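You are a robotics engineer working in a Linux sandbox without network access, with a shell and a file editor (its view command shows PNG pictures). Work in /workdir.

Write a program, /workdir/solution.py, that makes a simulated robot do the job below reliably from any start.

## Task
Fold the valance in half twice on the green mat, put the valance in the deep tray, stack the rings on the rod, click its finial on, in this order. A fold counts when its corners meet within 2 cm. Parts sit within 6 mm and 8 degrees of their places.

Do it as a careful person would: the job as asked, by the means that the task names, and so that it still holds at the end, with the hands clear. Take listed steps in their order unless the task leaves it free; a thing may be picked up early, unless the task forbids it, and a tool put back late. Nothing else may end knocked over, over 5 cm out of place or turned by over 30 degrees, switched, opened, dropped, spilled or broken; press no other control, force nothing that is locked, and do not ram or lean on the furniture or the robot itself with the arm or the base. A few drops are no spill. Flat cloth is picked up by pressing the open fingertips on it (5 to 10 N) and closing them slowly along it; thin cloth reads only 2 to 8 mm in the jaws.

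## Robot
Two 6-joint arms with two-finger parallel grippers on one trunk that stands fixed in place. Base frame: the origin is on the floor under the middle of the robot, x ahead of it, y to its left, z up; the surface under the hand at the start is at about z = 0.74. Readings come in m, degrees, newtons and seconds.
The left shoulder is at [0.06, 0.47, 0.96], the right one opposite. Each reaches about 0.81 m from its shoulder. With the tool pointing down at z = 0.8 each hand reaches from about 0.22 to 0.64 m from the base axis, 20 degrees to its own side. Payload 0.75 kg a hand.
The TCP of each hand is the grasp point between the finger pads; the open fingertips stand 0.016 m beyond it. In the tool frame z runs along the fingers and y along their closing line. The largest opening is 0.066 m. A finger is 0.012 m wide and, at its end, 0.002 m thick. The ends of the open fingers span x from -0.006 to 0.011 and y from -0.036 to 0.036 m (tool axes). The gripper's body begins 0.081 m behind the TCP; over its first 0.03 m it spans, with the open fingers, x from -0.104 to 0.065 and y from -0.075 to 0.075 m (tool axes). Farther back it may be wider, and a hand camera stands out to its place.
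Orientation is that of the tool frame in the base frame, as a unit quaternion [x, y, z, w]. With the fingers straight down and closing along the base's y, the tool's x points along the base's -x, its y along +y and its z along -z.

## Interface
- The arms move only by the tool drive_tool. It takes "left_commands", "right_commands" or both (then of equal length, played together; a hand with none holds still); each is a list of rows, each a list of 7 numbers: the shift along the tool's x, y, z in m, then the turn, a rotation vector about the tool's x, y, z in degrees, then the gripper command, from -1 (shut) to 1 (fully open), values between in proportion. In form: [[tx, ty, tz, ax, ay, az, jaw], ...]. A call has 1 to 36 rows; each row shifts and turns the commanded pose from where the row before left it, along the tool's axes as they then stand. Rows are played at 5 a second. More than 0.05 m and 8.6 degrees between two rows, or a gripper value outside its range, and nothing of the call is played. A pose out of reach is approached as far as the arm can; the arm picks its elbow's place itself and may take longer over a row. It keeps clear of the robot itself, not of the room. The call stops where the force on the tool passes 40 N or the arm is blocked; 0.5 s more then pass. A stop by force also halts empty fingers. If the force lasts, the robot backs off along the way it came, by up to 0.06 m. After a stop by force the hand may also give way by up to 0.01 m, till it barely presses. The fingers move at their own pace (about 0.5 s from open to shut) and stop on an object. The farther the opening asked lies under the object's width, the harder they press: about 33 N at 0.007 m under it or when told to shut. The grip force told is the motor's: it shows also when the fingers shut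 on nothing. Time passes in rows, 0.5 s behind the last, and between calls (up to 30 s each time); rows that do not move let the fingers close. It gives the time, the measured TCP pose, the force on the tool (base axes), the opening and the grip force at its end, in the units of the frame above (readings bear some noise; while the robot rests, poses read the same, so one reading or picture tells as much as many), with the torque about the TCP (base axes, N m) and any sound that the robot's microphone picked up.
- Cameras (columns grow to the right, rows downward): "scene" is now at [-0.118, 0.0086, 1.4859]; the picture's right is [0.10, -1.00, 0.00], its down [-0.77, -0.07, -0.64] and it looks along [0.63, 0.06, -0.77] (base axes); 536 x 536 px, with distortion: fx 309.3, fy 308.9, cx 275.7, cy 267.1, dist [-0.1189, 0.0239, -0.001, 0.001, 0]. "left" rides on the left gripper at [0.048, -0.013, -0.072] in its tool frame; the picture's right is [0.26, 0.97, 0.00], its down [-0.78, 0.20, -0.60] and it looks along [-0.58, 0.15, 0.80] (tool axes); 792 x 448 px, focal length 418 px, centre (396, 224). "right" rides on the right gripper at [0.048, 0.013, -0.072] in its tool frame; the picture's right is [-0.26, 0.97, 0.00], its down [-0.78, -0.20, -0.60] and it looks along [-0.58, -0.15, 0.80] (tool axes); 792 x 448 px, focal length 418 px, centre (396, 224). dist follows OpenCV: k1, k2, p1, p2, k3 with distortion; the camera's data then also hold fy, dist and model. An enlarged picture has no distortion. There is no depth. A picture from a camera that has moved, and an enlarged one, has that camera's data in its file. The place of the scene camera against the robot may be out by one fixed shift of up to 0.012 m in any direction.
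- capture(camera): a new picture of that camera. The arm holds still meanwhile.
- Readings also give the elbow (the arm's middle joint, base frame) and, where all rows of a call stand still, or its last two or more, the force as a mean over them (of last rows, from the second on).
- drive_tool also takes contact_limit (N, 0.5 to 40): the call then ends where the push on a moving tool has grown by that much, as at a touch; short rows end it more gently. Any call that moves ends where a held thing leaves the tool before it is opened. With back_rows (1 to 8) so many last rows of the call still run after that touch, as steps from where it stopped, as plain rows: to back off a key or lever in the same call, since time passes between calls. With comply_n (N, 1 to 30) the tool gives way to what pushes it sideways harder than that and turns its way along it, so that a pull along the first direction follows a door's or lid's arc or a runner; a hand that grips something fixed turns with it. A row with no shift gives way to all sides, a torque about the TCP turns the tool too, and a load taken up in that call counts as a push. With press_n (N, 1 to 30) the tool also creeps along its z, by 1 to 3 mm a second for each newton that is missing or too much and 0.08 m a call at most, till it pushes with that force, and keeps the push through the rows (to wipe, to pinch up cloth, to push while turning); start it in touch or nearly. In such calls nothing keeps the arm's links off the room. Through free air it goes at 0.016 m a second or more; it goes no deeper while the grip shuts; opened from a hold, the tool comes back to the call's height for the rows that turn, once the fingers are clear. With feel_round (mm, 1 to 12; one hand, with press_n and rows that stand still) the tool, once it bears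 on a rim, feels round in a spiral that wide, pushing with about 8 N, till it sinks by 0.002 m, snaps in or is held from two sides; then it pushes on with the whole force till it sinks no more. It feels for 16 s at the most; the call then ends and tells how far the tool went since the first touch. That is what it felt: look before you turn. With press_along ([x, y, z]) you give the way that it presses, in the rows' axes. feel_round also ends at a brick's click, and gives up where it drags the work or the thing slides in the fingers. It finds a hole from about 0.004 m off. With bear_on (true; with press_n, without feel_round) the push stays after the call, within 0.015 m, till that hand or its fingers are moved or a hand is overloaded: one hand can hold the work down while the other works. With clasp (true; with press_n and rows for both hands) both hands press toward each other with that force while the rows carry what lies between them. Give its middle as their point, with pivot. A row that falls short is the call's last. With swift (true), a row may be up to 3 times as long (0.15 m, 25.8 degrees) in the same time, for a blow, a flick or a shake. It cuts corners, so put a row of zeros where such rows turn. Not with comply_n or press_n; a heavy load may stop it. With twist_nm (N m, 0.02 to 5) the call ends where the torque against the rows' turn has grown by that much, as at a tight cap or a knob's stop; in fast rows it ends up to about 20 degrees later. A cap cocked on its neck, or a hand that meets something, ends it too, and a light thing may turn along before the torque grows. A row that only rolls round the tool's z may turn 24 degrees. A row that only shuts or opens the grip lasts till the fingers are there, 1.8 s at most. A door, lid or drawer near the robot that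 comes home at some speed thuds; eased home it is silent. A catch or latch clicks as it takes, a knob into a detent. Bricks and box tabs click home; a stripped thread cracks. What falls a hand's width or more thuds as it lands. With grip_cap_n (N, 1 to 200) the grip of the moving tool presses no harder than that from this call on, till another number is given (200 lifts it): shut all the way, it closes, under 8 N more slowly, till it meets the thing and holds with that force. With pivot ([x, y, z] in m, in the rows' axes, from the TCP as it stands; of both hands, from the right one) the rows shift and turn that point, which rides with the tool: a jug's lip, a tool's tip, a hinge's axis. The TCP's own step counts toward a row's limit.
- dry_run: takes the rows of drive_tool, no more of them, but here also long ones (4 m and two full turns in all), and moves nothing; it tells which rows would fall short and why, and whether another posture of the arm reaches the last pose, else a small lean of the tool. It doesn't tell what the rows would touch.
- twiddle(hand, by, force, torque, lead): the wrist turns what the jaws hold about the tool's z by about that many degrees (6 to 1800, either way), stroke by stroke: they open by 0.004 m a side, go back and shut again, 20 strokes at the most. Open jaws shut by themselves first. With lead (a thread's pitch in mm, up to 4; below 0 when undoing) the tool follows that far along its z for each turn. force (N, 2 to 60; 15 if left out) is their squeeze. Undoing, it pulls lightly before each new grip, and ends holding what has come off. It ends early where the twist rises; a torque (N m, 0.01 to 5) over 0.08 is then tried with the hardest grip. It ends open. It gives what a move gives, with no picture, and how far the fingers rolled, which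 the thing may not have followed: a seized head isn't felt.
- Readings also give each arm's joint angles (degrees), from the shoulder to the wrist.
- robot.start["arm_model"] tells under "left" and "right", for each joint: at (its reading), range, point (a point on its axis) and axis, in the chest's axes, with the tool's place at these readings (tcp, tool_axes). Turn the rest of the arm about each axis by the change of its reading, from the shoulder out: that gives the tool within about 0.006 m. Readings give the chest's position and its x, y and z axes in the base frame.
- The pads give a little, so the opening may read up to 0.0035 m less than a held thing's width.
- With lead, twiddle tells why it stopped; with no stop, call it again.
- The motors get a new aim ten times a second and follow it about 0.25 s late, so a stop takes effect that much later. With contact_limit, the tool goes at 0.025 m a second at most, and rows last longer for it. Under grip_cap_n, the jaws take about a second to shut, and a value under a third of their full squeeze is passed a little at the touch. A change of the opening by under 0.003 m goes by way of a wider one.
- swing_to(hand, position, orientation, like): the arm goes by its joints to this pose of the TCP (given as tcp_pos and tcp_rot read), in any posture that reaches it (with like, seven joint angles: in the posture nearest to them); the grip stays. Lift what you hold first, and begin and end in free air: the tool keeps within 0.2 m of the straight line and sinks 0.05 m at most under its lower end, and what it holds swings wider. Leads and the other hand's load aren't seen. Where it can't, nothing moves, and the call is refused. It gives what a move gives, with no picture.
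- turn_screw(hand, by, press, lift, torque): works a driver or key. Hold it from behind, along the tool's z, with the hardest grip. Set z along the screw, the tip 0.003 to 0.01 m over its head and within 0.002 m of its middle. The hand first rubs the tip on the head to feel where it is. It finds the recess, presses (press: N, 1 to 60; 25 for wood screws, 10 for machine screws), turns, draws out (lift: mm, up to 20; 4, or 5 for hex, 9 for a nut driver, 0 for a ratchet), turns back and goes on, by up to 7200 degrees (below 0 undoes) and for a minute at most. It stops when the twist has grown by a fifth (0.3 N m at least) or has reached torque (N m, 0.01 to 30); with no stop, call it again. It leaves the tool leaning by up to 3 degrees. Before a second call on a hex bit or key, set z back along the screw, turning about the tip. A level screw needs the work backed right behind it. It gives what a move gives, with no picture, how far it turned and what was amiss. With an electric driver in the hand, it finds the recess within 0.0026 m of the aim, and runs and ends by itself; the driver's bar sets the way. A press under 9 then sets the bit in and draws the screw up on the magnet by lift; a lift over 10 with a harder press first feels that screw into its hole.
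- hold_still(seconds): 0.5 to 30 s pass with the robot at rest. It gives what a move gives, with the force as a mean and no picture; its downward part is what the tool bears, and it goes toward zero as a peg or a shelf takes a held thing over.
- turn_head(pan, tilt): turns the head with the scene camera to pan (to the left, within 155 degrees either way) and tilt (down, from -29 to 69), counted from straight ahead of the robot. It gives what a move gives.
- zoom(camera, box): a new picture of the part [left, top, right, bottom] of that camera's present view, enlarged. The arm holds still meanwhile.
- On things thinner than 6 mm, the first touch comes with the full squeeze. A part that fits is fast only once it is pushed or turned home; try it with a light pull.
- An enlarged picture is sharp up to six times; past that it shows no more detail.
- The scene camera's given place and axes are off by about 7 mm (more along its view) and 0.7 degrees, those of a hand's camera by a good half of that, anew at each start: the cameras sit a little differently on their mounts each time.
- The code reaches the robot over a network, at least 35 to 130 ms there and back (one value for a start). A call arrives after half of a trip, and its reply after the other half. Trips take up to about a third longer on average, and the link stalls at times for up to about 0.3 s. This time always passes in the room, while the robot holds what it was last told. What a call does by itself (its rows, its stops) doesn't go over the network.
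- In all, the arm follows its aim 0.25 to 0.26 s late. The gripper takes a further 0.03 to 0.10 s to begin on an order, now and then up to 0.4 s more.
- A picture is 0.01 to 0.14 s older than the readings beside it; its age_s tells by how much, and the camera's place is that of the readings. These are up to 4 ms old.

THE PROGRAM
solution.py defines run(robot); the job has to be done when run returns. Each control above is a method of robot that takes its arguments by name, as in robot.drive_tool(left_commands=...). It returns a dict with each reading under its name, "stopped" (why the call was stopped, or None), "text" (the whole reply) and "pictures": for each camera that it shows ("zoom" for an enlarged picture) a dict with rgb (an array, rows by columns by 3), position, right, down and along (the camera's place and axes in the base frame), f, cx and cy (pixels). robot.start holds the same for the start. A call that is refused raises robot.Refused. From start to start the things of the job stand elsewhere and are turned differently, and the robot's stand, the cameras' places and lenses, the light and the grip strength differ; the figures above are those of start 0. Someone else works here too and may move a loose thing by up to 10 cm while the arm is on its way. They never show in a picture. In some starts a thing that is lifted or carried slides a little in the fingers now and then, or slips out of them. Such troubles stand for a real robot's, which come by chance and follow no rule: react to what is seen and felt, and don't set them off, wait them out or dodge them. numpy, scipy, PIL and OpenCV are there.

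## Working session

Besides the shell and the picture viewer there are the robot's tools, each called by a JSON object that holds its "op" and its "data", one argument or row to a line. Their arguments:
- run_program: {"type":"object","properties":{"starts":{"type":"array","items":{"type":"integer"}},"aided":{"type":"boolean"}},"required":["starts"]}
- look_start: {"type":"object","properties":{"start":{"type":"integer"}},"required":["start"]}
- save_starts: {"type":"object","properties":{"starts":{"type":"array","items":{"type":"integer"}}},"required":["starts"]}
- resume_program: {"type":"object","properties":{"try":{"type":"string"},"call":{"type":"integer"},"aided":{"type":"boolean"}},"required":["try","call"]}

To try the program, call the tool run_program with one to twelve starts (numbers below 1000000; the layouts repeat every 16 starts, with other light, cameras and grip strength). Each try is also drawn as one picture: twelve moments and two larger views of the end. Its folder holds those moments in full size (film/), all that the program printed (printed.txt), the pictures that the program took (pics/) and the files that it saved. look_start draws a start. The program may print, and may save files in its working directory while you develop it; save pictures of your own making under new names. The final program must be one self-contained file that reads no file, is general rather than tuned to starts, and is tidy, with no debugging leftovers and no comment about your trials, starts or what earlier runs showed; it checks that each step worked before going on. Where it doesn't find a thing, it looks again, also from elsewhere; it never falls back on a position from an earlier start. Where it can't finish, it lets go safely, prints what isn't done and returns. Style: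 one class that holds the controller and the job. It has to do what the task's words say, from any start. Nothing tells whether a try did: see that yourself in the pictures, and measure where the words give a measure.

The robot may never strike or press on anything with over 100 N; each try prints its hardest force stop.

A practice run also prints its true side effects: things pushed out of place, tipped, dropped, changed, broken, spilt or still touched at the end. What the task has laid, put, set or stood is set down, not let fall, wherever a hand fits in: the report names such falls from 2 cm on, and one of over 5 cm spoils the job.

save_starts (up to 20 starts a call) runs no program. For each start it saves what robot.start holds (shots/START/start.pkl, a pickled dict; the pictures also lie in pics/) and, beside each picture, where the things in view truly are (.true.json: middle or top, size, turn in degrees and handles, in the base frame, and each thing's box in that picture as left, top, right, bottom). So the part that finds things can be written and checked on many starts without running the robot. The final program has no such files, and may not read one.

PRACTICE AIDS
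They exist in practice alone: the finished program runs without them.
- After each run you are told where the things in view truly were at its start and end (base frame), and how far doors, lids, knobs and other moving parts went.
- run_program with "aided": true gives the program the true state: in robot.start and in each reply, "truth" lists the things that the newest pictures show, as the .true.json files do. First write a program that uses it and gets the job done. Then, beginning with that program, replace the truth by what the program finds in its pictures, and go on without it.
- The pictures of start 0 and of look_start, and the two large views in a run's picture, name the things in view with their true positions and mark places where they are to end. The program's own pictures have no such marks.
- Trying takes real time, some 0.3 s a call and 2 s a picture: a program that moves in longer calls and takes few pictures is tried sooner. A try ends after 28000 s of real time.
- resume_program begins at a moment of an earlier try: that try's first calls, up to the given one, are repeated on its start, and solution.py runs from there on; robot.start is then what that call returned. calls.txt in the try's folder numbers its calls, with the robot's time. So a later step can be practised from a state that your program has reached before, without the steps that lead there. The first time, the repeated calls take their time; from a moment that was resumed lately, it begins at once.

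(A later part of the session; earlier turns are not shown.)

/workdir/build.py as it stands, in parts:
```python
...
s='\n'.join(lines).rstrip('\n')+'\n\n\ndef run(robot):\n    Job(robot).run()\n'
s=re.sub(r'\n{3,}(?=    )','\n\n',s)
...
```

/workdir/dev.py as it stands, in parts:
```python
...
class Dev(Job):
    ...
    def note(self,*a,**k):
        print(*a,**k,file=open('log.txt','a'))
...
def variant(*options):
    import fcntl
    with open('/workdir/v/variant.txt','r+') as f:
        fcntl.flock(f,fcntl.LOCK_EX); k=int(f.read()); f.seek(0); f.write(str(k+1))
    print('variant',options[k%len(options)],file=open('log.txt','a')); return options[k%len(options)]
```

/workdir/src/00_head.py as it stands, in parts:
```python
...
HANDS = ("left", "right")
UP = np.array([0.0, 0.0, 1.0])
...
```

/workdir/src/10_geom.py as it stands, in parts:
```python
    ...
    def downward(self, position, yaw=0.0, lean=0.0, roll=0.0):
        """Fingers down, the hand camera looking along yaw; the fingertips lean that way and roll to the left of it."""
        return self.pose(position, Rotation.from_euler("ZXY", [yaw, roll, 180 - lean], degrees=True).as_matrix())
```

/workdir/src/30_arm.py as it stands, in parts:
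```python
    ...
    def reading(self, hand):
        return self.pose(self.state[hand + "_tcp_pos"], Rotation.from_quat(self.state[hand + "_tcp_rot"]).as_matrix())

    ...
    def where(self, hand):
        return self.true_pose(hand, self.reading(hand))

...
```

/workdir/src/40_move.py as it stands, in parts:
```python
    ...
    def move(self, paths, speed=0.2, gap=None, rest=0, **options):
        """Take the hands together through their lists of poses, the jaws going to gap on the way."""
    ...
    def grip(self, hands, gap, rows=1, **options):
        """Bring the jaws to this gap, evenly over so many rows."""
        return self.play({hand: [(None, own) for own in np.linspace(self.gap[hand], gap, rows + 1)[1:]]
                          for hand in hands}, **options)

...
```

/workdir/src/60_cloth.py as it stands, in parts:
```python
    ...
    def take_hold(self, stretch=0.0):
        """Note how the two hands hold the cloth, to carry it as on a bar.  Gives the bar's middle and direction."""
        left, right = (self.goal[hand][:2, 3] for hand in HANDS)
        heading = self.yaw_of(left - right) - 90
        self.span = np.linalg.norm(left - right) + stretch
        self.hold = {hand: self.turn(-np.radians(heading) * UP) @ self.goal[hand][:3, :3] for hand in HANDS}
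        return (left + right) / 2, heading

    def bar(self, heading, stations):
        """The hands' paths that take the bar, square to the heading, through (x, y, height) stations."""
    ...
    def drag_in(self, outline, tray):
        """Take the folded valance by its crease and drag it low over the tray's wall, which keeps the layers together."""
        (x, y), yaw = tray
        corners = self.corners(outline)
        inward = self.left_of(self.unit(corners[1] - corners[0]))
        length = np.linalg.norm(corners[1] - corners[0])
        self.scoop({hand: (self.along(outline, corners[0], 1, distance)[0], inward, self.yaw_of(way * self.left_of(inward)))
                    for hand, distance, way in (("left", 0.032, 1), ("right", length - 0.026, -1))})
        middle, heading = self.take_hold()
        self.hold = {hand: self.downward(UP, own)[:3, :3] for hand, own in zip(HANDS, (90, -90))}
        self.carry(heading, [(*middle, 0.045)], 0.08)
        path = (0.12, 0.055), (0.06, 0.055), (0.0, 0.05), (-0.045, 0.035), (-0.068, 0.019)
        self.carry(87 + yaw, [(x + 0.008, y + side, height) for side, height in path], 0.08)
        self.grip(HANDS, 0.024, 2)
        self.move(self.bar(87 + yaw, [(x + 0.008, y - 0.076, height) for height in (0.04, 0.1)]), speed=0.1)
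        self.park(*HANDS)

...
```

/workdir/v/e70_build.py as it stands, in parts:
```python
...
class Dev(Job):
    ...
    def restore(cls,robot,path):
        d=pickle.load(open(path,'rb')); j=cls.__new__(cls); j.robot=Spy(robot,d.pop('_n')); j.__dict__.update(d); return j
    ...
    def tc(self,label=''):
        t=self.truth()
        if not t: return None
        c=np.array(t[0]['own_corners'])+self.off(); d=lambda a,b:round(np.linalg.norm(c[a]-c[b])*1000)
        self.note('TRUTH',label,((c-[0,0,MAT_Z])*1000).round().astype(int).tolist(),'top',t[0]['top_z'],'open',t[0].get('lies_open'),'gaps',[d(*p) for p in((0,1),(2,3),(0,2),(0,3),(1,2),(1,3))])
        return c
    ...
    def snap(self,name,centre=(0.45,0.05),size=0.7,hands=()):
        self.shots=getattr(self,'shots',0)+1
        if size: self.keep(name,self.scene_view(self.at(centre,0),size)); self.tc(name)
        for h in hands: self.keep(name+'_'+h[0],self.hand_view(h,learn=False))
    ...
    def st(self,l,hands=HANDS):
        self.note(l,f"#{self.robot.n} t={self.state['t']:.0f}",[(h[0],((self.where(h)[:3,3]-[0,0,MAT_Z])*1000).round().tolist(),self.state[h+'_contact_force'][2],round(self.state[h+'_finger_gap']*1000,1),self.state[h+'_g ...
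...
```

```bash
cd /workdir && sed -n 100,114p runs/129_start465/calls.txt | cut -c1-220; cat mk.sh; cat dev.py | head -80; ls runs | tail -5
```

```text
100 176.8 s drive_tool
101 177.8 s drive_tool
102 179.6 s drive_tool
103 180.8 s drive_tool
104 181.6 s swing_to
105 182.6 s swing_to
106 186.8 s drive_tool
107 191.6 s drive_tool
108 193.3 s drive_tool
109 199.0 s drive_tool
110 199.1 s zoom
111 199.2 s zoom
112 201.1 s drive_tool
113 202.5 s drive_tool
114 204.0 s drive_tool
#!/bin/bash
# mk.sh exp.py : development build
cd /workdir; cat src/[0-8]*.py dev.py $1 > solution.py; python3 -m py_compile solution.py

# ---- development harness
import pickle, time, os
np.set_printoptions(precision=1, suppress=True, linewidth=200)
class Spy:
    def __init__(s, r, n=0): s.r=r; s.n=n; s.start=r.start; s.Refused=r.Refused; s.last=r.start
    def __getattr__(s, k):
        f=getattr(s.r,k)
        def g(**kw):
            s.n+=1; s.last=f(**kw); return s.last
        return g
class Dev(Job):
    verbose=False
    def play(self, steps, **o):
        ok=super().play(steps, **o)
        if self.verbose or not ok:
            for h in steps:
                w=self.where(h); g=[p for p,_ in steps[h] if p is not None]; g=g[-1] if g else w
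                self.note(f"{'' if ok else 'STOP '}#{self.robot.n} t={self.state['t']:.0f} {h[0]} n={len(steps[h])} at",(w[:3,3]-[0,0,MAT_Z])*1000,'err',(w-g)[:3,3]*1000,np.degrees(self.turn_of(w[:3,:3]@g[:3,:3].T)),'F',self.state[h+'_contact_force'],f"gap {self.state[h+'_finger_gap']*1000:.1f} {self.state[h+'_grasp_force']}",o or '',self.state['stopped'] or '')
        extra=[l for l in self.state['text'].split('\n') if not l.startswith(('t:','left_','right_','chest','head pan','left joints allow','right joints allow','stops so far','stopped in'))]
        if extra: self.note('    TEXT',extra)
        if 'out of reach' in self.state['text']: print('OUT OF REACH',self.robot.n)
        return ok
    def checkpoint(self,name):
        d={k:v for k,v in self.__dict__.items() if k not in('robot',)}
        d['_n']=self.robot.n
        name+='' if not os.path.exists(f'ck_{name}.pkl') else f'_{self.robot.n}'
        pickle.dump(d,open(f'ck_{name}.pkl','wb')); self.note('CHECKPOINT',name,'call',self.robot.n,'t',self.state['t'])
    @classmethod
    def restore(cls,robot,path):
        d=pickle.load(open(path,'rb')); j=cls.__new__(cls); j.robot=Spy(robot,d.pop('_n')); j.__dict__.update(d); return j
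    def resync(self):
        self.state=self.robot.start
        for h in HANDS:
            self.command[h]=self.reading(h); self.goal[h]=self.where(h); self.gap[h]=self.state[h+'_finger_gap']; self.adrift.add(h); self.anchor(h)
    def truth(self,name='valance'):
        return [t for t in self.robot.last.get('truth',[]) if t['name']==name]
    def off(self):
        return np.r_[(self.phase-[0.002,0.0275]+0.025)%0.05-0.025,0]
    def tc(self,label=''):
        t=self.truth()
        if not t: return None
        c=np.array(t[0]['own_corners'])+self.off(); d=lambda a,b:round(np.linalg.norm(c[a]-c[b])*1000)
        self.note('TRUTH',label,((c-[0,0,MAT_Z])*1000).round().astype(int).tolist(),'top',t[0]['top_z'],'open',t[0].get('lies_open'),'gaps',[d(*p) for p in((0,1),(2,3),(0,2),(0,3),(1,2),(1,3))])
        return c
    def keep(self,name,v):
        cv2.imwrite(f's{self.shots:02d}_{name}.png',np.clip(v['rgb'],0,255).astype(np.uint8)[...,::-1]); pickle.dump((v,self.robot.last.get('truth'),self.off()),open(f's{self.shots:02d}_{name}.pkl','wb'))
    def snap(self,name,centre=(0.45,0.05),size=0.7,hands=()):
        self.shots=getattr(self,'shots',0)+1
        if size: self.keep(name,self.scene_view(self.at(centre,0),size)); self.tc(name)
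        for h in hands: self.keep(name+'_'+h[0],self.hand_view(h,learn=False))
    def scene_view(self,*a):
        self.lastview=super().scene_view(*a); return self.lastview
    def see_cloth(self,centre,size,height=0.003):
        o=super().see_cloth(centre,size,height); self.shots=getattr(self,'shots',0)+1
        pickle.dump((self.lastview,self.robot.last.get('truth'),self.off()),open(f's{self.shots:02d}_cloth.pkl','wb'))
        m=(o.min(0)+o.max(0))/2; S=(o.max(0)-o.min(0)).max()+0.06; px=S/500
        rgb,pl=self.top_view(self.lastview,m,S,height,px); im=np.clip(rgb,0,255).astype(np.uint8)[...,::-1].copy()
        P=lambda p:np.int32(np.round((pl[0,0]-p[...,:2])[...,::-1]/px))
        for p in P(o[::6]): im[p[1],p[0]]=(0,255,255)
        t=self.truth(); lo=t[0]['lies_open'] if t else 0; k=self.count_folds(o)
        c=self.tc('in' if height>0.005 else {None:'open',0:'open',1:'f1',2:'f2'}[k])
        for i,p in enumerate([] if c is None else c): cv2.circle(im,tuple(P(p)),3,[(0,0,255),(255,0,255),(255,128,0),(0,128,255)][i],-1)
        cv2.imwrite(f's{self.shots:02d}_cloth.png',im); self.note('corners',(self.corners(o)*1000).round().tolist())
        return o
    def report(self):
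        for h in HANDS:
            e=self.errors[h]; self.note(h,len(self.sightings[h]),h in self.tip_pixels,np.degrees(e[:6]),e[6:9]*1e3,np.degrees(e[9:11]),e[11:13]*1e3,e[13:16]*1e3,np.degrees(e[16:]))
        self.note('phase',self.phase*1000,'scene',self.head['pose'][:3,:3]@self.scene_error[:3,3]*1000,np.degrees(self.turn_of(self.scene_error[:3,:3])))
    def st(self,l,hands=HANDS):
        self.note(l,f"#{self.robot.n} t={self.state['t']:.0f}",[(h[0],((self.where(h)[:3,3]-[0,0,MAT_Z])*1000).round().tolist(),self.state[h+'_contact_force'][2],round(self.state[h+'_finger_gap']*1000,1),self.state[h+'_grasp_force']) for h in hands])
    def dbg(self,kind,view,hand,held,foot,rod):
        T=lambda n:[np.array(t['centre'])+self.off() for t in self.truth(n)]
        tr=T('curtain ring' if kind=='ring' else 'ball finial'); 
        self.note('aim',kind,'moved in hand',((foot-(hand@held)[:3,3])*1000),'gap',round(self.state['left_finger_gap']*1000,1),end=' ')
        if tr:
            t=max(tr,key=lambda p:p[2]); self.note('err',(foot-t+[0,0,0.005 if kind=='ring' else 0.0155])*1000,'tilt',max(self.truth('curtain ring' if kind=='ring' else 'ball finial'),key=lambda t:t['centre'][2])['tilt'],end=' ')
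        if rod is not None and T('curtain ring rod'): self.note('rod err',(rod-T('curtain ring rod')[0][:2])*1000,end=' ')
        self.note('')
    def dbh(self,kind,view,place):
129_start465
129_start467
129_start469
130_start465
131_start465
```

```bash
cd /workdir && for r in runs/129_*; do n=$(grep -h "CHECKPOINT dragged" $r/printed.txt | head -1 | awk '{print $4}'); echo -n "$r $n: "; awk -v n=$n '$1>=n-5 && $1<=n {printf "%s:%s ", $1,$2}' $r/calls.txt; echo; done; cat runs/130_start465/calls.txt | tail -14; grep -n "held\|open\|up\|wide" runs/130_start465/printed.txt | cut -c1-260
```

```text
runs/129_start416 : 
runs/129_start426 : 
runs/129_start438 : 
runs/129_start440 : 
runs/129_start442 : 
runs/129_start444 : 
runs/129_start447 : 
runs/129_start461 : 
runs/129_start462 : 
runs/129_start465 : 
runs/129_start467 : 
runs/129_start469 : 
104 181.6 s swing_to
105 182.6 s swing_to
106 186.8 s drive_tool
107 186.9 s capture
108 191.1 s drive_tool
109 191.2 s capture
110 192.5 s drive_tool
111 192.6 s capture
112 193.7 s drive_tool
113 193.8 s capture
114 195.3 s drive_tool
115 195.4 s capture
116 196.7 s drive_tool
117 196.8 s capture
```

```bash
cd /workdir && grep -n "def note" -A6 dev.py; ls runs/129_start465 | head -30; for r in runs/129_*; do n=$(cat $r/*.txt | grep -h "CHECKPOINT dragged" | head -1 | awk '{print $4}'); echo -n "$r $n: "; awk -v n=$n '$1>=n-5 && $1<=n {printf "%s:%.1f ", $1,$2-p} {p=$2}' $r/calls.txt; echo; done
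```

```text
84:    def note(self,*a,**k):
85-        print(*a,**k,file=open('log.txt','a'))
86-P={}
87-def variant(*options):
88-    import fcntl
89-    with open('/workdir/v/variant.txt','r+') as f:
90-        fcntl.flock(f,fcntl.LOCK_EX); k=int(f.read()); f.seek(0); f.write(str(k+1))
calls.txt
ck_calibrate.pkl
ck_choose_lane.pkl
ck_dragged.pkl
ck_dressed1.pkl
ck_dressed2.pkl
ck_fold_valance.pkl
ck_folds0.pkl
ck_folds1.pkl
ck_folds2.pkl
ck_foldsNone.pkl
film
film.png
log.txt
pics
printed.txt
s01_cloth.pkl
s01_cloth.png
s02_cloth.pkl
s02_cloth.png
s03_cloth.pkl
s03_cloth.png
s04_cloth.pkl
s04_cloth.png
s05_cloth.pkl
s05_cloth.png
s06_cloth.pkl
s06_cloth.png
s07_cloth.pkl
s07_cloth.png
runs/129_start416 95: 90:2.3 91:1.2 92:4.3 93:1.4 94:1.7 95:5.8 
runs/129_start426 119: 114:0.9 115:0.8 116:4.4 117:2.2 118:1.6 119:5.7 
runs/129_start438 116: 111:1.1 112:1.7 113:4.3 114:5.9 115:1.6 116:5.7 
runs/129_start440 130: 125:0.9 126:0.9 127:4.3 128:1.3 129:1.6 130:5.8 
runs/129_start442 108: 103:1.1 104:1.7 105:4.4 106:1.8 107:1.6 108:5.6 
runs/129_start444 113: 108:1.9 109:1.3 110:4.3 111:1.1 112:1.6 113:5.7 
runs/129_start447 106: 101:1.4 102:1.7 103:4.2 104:1.6 105:1.6 106:5.7 
runs/129_start461 113: 108:1.1 109:1.3 110:4.2 111:1.0 112:1.6 113:5.7 
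runs/129_start462 99: 94:1.3 95:1.2 96:4.8 97:1.4 98:1.7 99:5.8 
runs/129_start465 109: 104:0.8 105:1.0 106:4.2 107:4.8 108:1.7 109:5.7 
runs/129_start467 102: 97:0.9 98:0.8 99:4.3 100:6.0 101:1.7 102:5.8 
runs/129_start469 157: 152:0.8 153:0.8 154:4.2 155:1.8 156:1.6 157:5.6 
```

```bash
cd /workdir && cat runs/130_start465/log.txt | cut -c1-260; echo; cat runs/131_start465/log.txt | cut -c1-260; echo; tail -12 runs/129_start438/log.txt | cut -c1-200
```

```text
held #87 t=187 [('l', [316.0, -211.0, 21.0], 2.6, 8.7, 18.4), ('r', [498.0, -219.0, 19.0], -0.5, 4.7, 13.3)]
TRUTH held [[283, -61, 6], [292, -59, 11], [294, -52, 10], [292, -73, 15]] top 0.78 open 0.24 gaps [10, 22, 15, 17, 7, 15]
open #89 t=191 [('l', [316.0, -214.0, 23.0], 1.3, 24.2, 0.1), ('r', [498.0, -223.0, 19.0], -0.9, 24.2, 0.0)]
TRUTH open [[282, -63, 6], [291, -61, 10], [293, -54, 10], [291, -74, 14]] top 0.77 open 0.26 gaps [10, 20, 15, 16, 7, 14]
up #91 t=192 [('l', [315.0, -224.0, 51.0], -1.4, 24.2, 0.0), ('r', [503.0, -230.0, 54.0], -0.5, 24.2, 0.1)]
TRUTH up [[282, -63, 6], [291, -61, 10], [293, -54, 10], [291, -73, 14]] top 0.766 open 0.27 gaps [10, 20, 15, 16, 7, 13]
up #93 t=194 [('l', [315.0, -226.0, 83.0], -0.4, 24.2, 0.0), ('r', [502.0, -229.0, 86.0], -1.5, 24.2, 0.1)]
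TRUTH up [[282, -63, 6], [291, -61, 10], [293, -54, 10], [291, -73, 14]] top 0.766 open 0.27 gaps [10, 20, 15, 16, 7, 13]
wide #95 t=195 [('l', [315.0, -226.0, 85.0], -0.5, 60.1, 0.0), ('r', [502.0, -229.0, 86.0], -0.6, 60.5, 0.0)]
TRUTH wide [[282, -63, 6], [291, -61, 10], [293, -54, 10], [291, -73, 14]] top 0.766 open 0.27 gaps [10, 20, 15, 16, 7, 13]
up #97 t=197 [('l', [316.0, -225.0, 133.0], -1.7, 60.1, 0.0), ('r', [502.0, -229.0, 137.0], -1.5, 60.5, 0.1)]
TRUTH up [[282, -63, 6], [291, -61, 10], [293, -54, 10], [291, -73, 14]] top 0.766 open 0.27 gaps [10, 20, 15, 16, 7, 13]

start #87 t=193 [('l', [314.0, -218.0, 98.0], -1.0, 24.2, 0.5), ('r', [500.0, -227.0, 102.0], -1.8, 24.2, 0.0)]
TRUTH start [[275, -68, 6], [284, -66, 10], [287, -58, 10], [279, -93, 16]] top 0.84 open 0.24 gaps [10, 36, 16, 27, 9, 28]
TRUTH scene [[275, -68, 6], [284, -66, 10], [287, -58, 10], [279, -93, 16]] top 0.84 open 0.24 gaps [10, 36, 16, 27, 9, 28]
up #90 t=195 [('l', [316.0, -222.0, 144.0], -1.6, 24.2, 0.3), ('r', [503.0, -225.0, 147.0], -1.5, 24.2, 0.0)]
TRUTH up [[253, -110, 8], [258, -108, 11], [259, -99, 9], [256, -131, 33]] top 0.887 open 0.2 gaps [6, 40, 13, 33, 9, 32]
wide #92 t=196 [('l', [315.0, -223.0, 147.0], -0.7, 60.1, 0.1), ('r', [503.0, -225.0, 149.0], -0.5, 60.1, 0.1)]
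TRUTH wide [[253, -110, 7], [257, -105, 11], [259, -96, 10], [253, -133, 21]] top 0.875 open 0.2 gaps [8, 39, 16, 27, 9, 30]
up #94 t=197 [('l', [315.0, -223.0, 194.0], -1.3, 60.1, 0.2), ('r', [503.0, -226.0, 170.0], -0.2, 60.1, 0.1)]
TRUTH up [[260, -183, 6], [263, -161, 8], [258, -149, 6], [268, -181, 36]] top 0.923 open 0.16 gaps [22, 45, 34, 31, 13, 35]

TRUTH in [[299, -41, 6], [308, -41, 8], [308, -35, 10], [307, -51, 12]] top 0.767 open 0.26 gaps [9, 16, 12, 14, 6, 11]
corners [[298.0, -214.0], [540.0, -220.0], [551.0, -53.0], [299.0, -42.0]]
top 2 [ 8.8 14.5] [1.3 6.6] [10.  -0.9] [17.  11.4  6. ] False 0
TRUTH in [[300, -41, 6], [308, -41, 8], [307, -34, 10], [308, -46, 12]] top 0.768 open 0.26 gaps [8, 12, 11, 11, 7, 6]
corners [[297.0, -213.0], [540.0, -220.0], [552.0, -53.0], [299.0, -42.0]]
top 2 [ 9.7 11.5] [1.4 7.5] [11. -1.] [14.4 12.8  6. ] False 0
wall #129 t=223 [('r', [411.0, -16.0, 17.0], 6.9, 4.8, 29.3)]
tray [ 410.5 -132.6] 0.0 [ 489.9 -269.1] -6.0
CHECKPOINT put_in_tray call 134 t 230.7
CHECKPOINT stack_rings call 134 t 230.7
CHECKPOINT click_finial call 134 t 230.7
DONE
```

```bash
cd /workdir && cat > e74.py <<'EOF'
class T(Dev):
    def shot(self,l):
        self.snap(l,size=0,hands=['left']); self.st(l); self.tc(l)
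def run(robot):
    j=T.restore(robot,'/workdir/runs/129_start465/ck_dressed2.pkl'); j.state=robot.start
    for h in HANDS:
        j.command[h]=j.reading(h); j.goal[h]=j.where(h); j.gap[h]=0.024
    j.take_hold(); j.hold={hand: j.downward(UP, own)[:3, :3] for hand, own in zip(HANDS, (90, -90))}
    x,y=0.3976,-0.1479
    j.move(j.bar(87,[(x+0.008,y-0.076,0.04)]),speed=0.1)
    j.move(j.bar(87,[(x+0.008,y-0.076,0.1)]),speed=0.1); j.shot('up')
EOF
./mk.sh e74.py
```

```text
(no output)
```

{"op": "resume_program", "data": {
  "try": "129_start465",
  "call": 107,
  "aided": true
}}

```text
start 465: the program ran to its end; ended at 194 s after 3 calls; force stops 0; side effects: cafe curtain is still touched; picture: runs/132_start465/film.png
truly, at the start (base frame, m): valance middle [0.434, 0.012, 0.746], its own corners [[0.379, -0.011, 0.742], [0.331, -0.234, 0.745], [0.425, 0.038, 0.754], [0.553, 0.255, 0.742]], 60% lying open; green mat top [0.612, 0.019, 0.74], turned -90.0 degrees; order tray top [0.424, -0.367, 0.745], turned -87.0 degrees; curtain ring rod middle [0.518, 0.31, 0.785], turned -88.0 degrees; curtain ring middle [0.314, 0.292, 0.75], turned 15.0 degrees; curtain ring middle [0.425, 0.269, 0.75], turned -77.0 degrees; curtain ring middle [0.402, 0.348, 0.75], turned -133.0 degrees; curtain ring middle [0.417, 0.468, 0.745], turned -103.0 degrees; curtain ring middle [0.626, 0.294, 0.745], turned 119.0 degrees; ball finial middle [0.306, 0.545, 0.755], turned 1.0 degrees; curtain ring tray middle [0.35, 0.316, 0.744], turned -91.0 degrees; deep tray middle [0.424, -0.367, 0.755], turned -87.0 degrees
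truly, at the end (base frame, m): valance middle [0.394, -0.153, 0.767], its own corners [[0.27, -0.078, 0.746], [0.279, -0.076, 0.749], [0.281, -0.067, 0.749], [0.277, -0.103, 0.759]], 23% lying open; green mat top [0.612, 0.019, 0.74], turned -90.0 degrees; curtain ring rod middle [0.518, 0.31, 0.785], turned -88.0 degrees; curtain ring middle [0.314, 0.292, 0.75], turned 15.0 degrees; curtain ring middle [0.626, 0.294, 0.745], turned 119.0 degrees; deep tray middle [0.402, -0.141, 0.755], turned -90.0 degrees; thread guide post middle [0.51, -0.62, 0.766], turned -90.0 degrees; bobbin cover middle [0.445, -0.625, 0.758], turned -90.0 degrees; bobbin case middle [0.35, -0.62, 0.747], turned -90.0 degrees
```

```bash
cd /workdir && cp v/final_b.py solution.py; cat runs/132_start465/log.txt | cut -c1-260
```

```text
up #89 t=194 [('l', [317.0, -225.0, 111.0], -0.7, 24.2, 0.1), ('r', [501.0, -227.0, 117.0], -1.0, 24.2, 0.1)]
TRUTH up [[265, -85, 6], [274, -82, 9], [276, -74, 9], [272, -110, 19]] top 0.853 open 0.23 gaps [10, 38, 16, 29, 8, 30]
```

```bash
cd /workdir && sed -n 86,100p dev.py; cat > e75.py <<'EOF'
def run(robot):
    j=Dev.restore(robot,'/workdir/runs/129_start465/ck_dressed2.pkl'); j.state=robot.start
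    for h in HANDS:
        j.command[h]=j.reading(h); j.goal[h]=j.where(h); j.gap[h]=0.0
    j.take_hold(); j.hold={hand: j.downward(UP, own)[:3, :3] for hand, own in zip(HANDS, (90, -90))}
    x,y=0.3976,-0.1479
    mode,wait=variant(('old',0),('new',0),('old',0.2),('new',0.2),('old',0.5),('new',0.5))
    j.note(mode,wait); time.sleep(wait)
    if mode=='old':
        j.grip(HANDS,0.024,2); j.st('open')
        j.move(j.bar(87,[(x+0.008,y-0.076,h) for h in (0.04,0.1)]),speed=0.1)
    else:
        j.grip(HANDS,0.014,1); j.st('open')
        j.move(j.bar(87,[(x+0.008,y-0.076,0.024)]),speed=0.03,gap=0.024)
        j.move(j.bar(87,[(x+0.008,y-0.076,0.1)]),speed=0.1)
    j.snap('up',size=0,hands=['left']); j.st('up'); j.tc('up')
EOF
echo 0 > v/variant.txt; ./mk.sh e75.py
```

```text
P={}
def variant(*options):
    import fcntl
    with open('/workdir/v/variant.txt','r+') as f:
        fcntl.flock(f,fcntl.LOCK_EX); k=int(f.read()); f.seek(0); f.write(str(k+1))
    print('variant',options[k%len(options)],file=open('log.txt','a')); return options[k%len(options)]
```

{"op": "resume_program", "data": {
  "try": "129_start465",
  "call": 106,
  "aided": true
}}

```text
start 465: the program ran to its end; ended at 194 s after 3 calls; force stops 0; side effects: none; picture: runs/133_start465/film.png
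truly, at the start (base frame, m): valance middle [0.434, 0.012, 0.746], its own corners [[0.379, -0.011, 0.742], [0.331, -0.234, 0.745], [0.425, 0.038, 0.754], [0.553, 0.255, 0.742]], 60% lying open; green mat top [0.612, 0.019, 0.74], turned -90.0 degrees; order tray top [0.424, -0.367, 0.745], turned -87.0 degrees; curtain ring rod middle [0.518, 0.31, 0.785], turned -88.0 degrees; curtain ring middle [0.314, 0.292, 0.75], turned 15.0 degrees; curtain ring middle [0.425, 0.269, 0.75], turned -77.0 degrees; curtain ring middle [0.402, 0.348, 0.75], turned -133.0 degrees; curtain ring middle [0.417, 0.468, 0.745], turned -103.0 degrees; curtain ring middle [0.626, 0.294, 0.745], turned 119.0 degrees; ball finial middle [0.306, 0.545, 0.755], turned 1.0 degrees; curtain ring tray middle [0.35, 0.316, 0.744], turned -91.0 degrees; deep tray middle [0.424, -0.367, 0.755], turned -87.0 degrees
truly, at the end (base frame, m): valance middle [0.406, -0.14, 0.749], its own corners [[0.288, -0.054, 0.746], [0.297, -0.052, 0.75], [0.299, -0.045, 0.75], [0.297, -0.065, 0.754]], 27% lying open; green mat top [0.612, 0.019, 0.74], turned -90.0 degrees; curtain ring rod middle [0.518, 0.31, 0.785], turned -88.0 degrees; curtain ring middle [0.314, 0.292, 0.75], turned 15.0 degrees; curtain ring middle [0.626, 0.294, 0.745], turned 119.0 degrees; ball finial middle [0.306, 0.545, 0.755], turned 1.0 degrees; deep tray middle [0.402, -0.141, 0.755], turned -90.0 degrees; thread guide post middle [0.51, -0.62, 0.766], turned -90.0 degrees; bobbin cover middle [0.445, -0.625, 0.758], turned -90.0 degrees; bobbin case middle [0.35, -0.62, 0.747], turned -90.0 degrees; pin rack middle [0.47, -0.655, 0.749], turned -90.0 degrees
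```

{"op": "resume_program", "data": {
  "try": "129_start465",
  "call": 106,
  "aided": true
}}

```text
start 465: the program ran to its end; ended at 191 s after 4 calls; force stops 0; side effects: none; picture: runs/134_start465/film.png
truly, at the start (base frame, m): valance middle [0.434, 0.012, 0.746], its own corners [[0.379, -0.011, 0.742], [0.331, -0.234, 0.745], [0.425, 0.038, 0.754], [0.553, 0.255, 0.742]], 60% lying open; green mat top [0.612, 0.019, 0.74], turned -90.0 degrees; order tray top [0.424, -0.367, 0.745], turned -87.0 degrees; curtain ring rod middle [0.518, 0.31, 0.785], turned -88.0 degrees; curtain ring middle [0.314, 0.292, 0.75], turned 15.0 degrees; curtain ring middle [0.425, 0.269, 0.75], turned -77.0 degrees; curtain ring middle [0.402, 0.348, 0.75], turned -133.0 degrees; curtain ring middle [0.417, 0.468, 0.745], turned -103.0 degrees; curtain ring middle [0.626, 0.294, 0.745], turned 119.0 degrees; ball finial middle [0.306, 0.545, 0.755], turned 1.0 degrees; curtain ring tray middle [0.35, 0.316, 0.744], turned -91.0 degrees; deep tray middle [0.424, -0.367, 0.755], turned -87.0 degrees
truly, at the end (base frame, m): valance middle [0.406, -0.14, 0.749], its own corners [[0.288, -0.054, 0.746], [0.297, -0.052, 0.75], [0.299, -0.045, 0.75], [0.297, -0.065, 0.754]], 27% lying open; green mat top [0.612, 0.019, 0.74], turned -90.0 degrees; curtain ring rod middle [0.518, 0.31, 0.785], turned -88.0 degrees; curtain ring middle [0.314, 0.292, 0.75], turned 15.0 degrees; curtain ring middle [0.626, 0.294, 0.745], turned 119.0 degrees; deep tray middle [0.402, -0.141, 0.755], turned -90.0 degrees; thread guide post middle [0.51, -0.62, 0.766], turned -90.0 degrees; bobbin cover middle [0.445, -0.625, 0.758], turned -90.0 degrees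; bobbin case middle [0.35, -0.62, 0.747], turned -90.0 degrees; pin rack middle [0.47, -0.655, 0.749], turned -90.0 degrees
```

```bash
cd /workdir; cat runs/13[34]_start465/log.txt | cut -c1-260
```

```text
variant ('old', 0)
old 0
open #87 t=193 [('l', [315.0, -213.0, 22.0], 2.1, 23.6, 0.0), ('r', [498.0, -222.0, 20.0], -0.1, 24.2, 0.0)]
up #89 t=194 [('l', [314.0, -225.0, 116.0], -2.5, 23.6, 0.0), ('r', [502.0, -230.0, 117.0], -1.0, 24.2, 0.1)]
TRUTH up [[283, -61, 6], [292, -59, 10], [294, -52, 10], [292, -72, 14]] top 0.767 open 0.27 gaps [10, 20, 15, 16, 7, 14]
variant ('new', 0)
new 0
open #87 t=188 [('l', [316.0, -212.0, 22.0], 2.2, 13.6, 0.0), ('r', [498.0, -222.0, 19.0], -0.7, 14.6, 0.0)]
up #90 t=190 [('l', [316.0, -226.0, 116.0], -0.3, 23.6, 0.0), ('r', [502.0, -230.0, 117.0], -1.0, 24.5, 0.0)]
TRUTH up [[283, -61, 6], [292, -59, 10], [294, -52, 10], [292, -72, 14]] top 0.768 open 0.27 gaps [10, 20, 15, 16, 7, 14]
```

```bash
cd /workdir && python3 - <<'EOF'
p='src/60_cloth.py'; s=open(p).read()
old="""        self.grip(HANDS, 0.024, 2)
        self.move(self.bar(87 + yaw, [(x + 0.008, y - 0.076, height) for height in (0.04, 0.1)]), speed=0.1)"""
new="""        self.grip(HANDS, 0.024)
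        self.move(self.bar(87 + yaw, [(x + 0.008, y - 0.076, height) for height in (0.04, 0.1)]), speed=0.1)"""
assert old in s
open(p,'w').write(s.replace(old,new))
EOF
python3 build.py && cp solution.py v/final_c.py && rm -rf v/src_c && cp -r src v/src_c && diff v/final_b.py v/final_c.py
```

```text
unused methods []
unused constants []
missing set()
1437 lines; longest 133
718c718
<         for folds, (size, slack) in enumerate(((VALANCE, 0.075), (FOLDED[1] + 0.005, 0.025), (FOLDED[2] + 0.006, 0.025))):
---
>         for folds, (size, slack) in enumerate(((VALANCE, 0.075), (FOLDED[1] + 0.005, 0.025), (FOLDED[2] + 0.006, 0.04))):
1007a1008
>         far = far - 0.002 * self.left_of(ahead) - 0.024 * ahead                        # clear of the crease's bulge
1009c1010
<                     "left": self.across("left", far - 0.018 * ahead, self.left_of(ahead), -PRESS)},
---
>                     "left": self.across("left", far, self.left_of(ahead), -PRESS)},
1078c1079
<         self.grip(HANDS, 0.024, 2)
---
>         self.grip(HANDS, 0.024)
```

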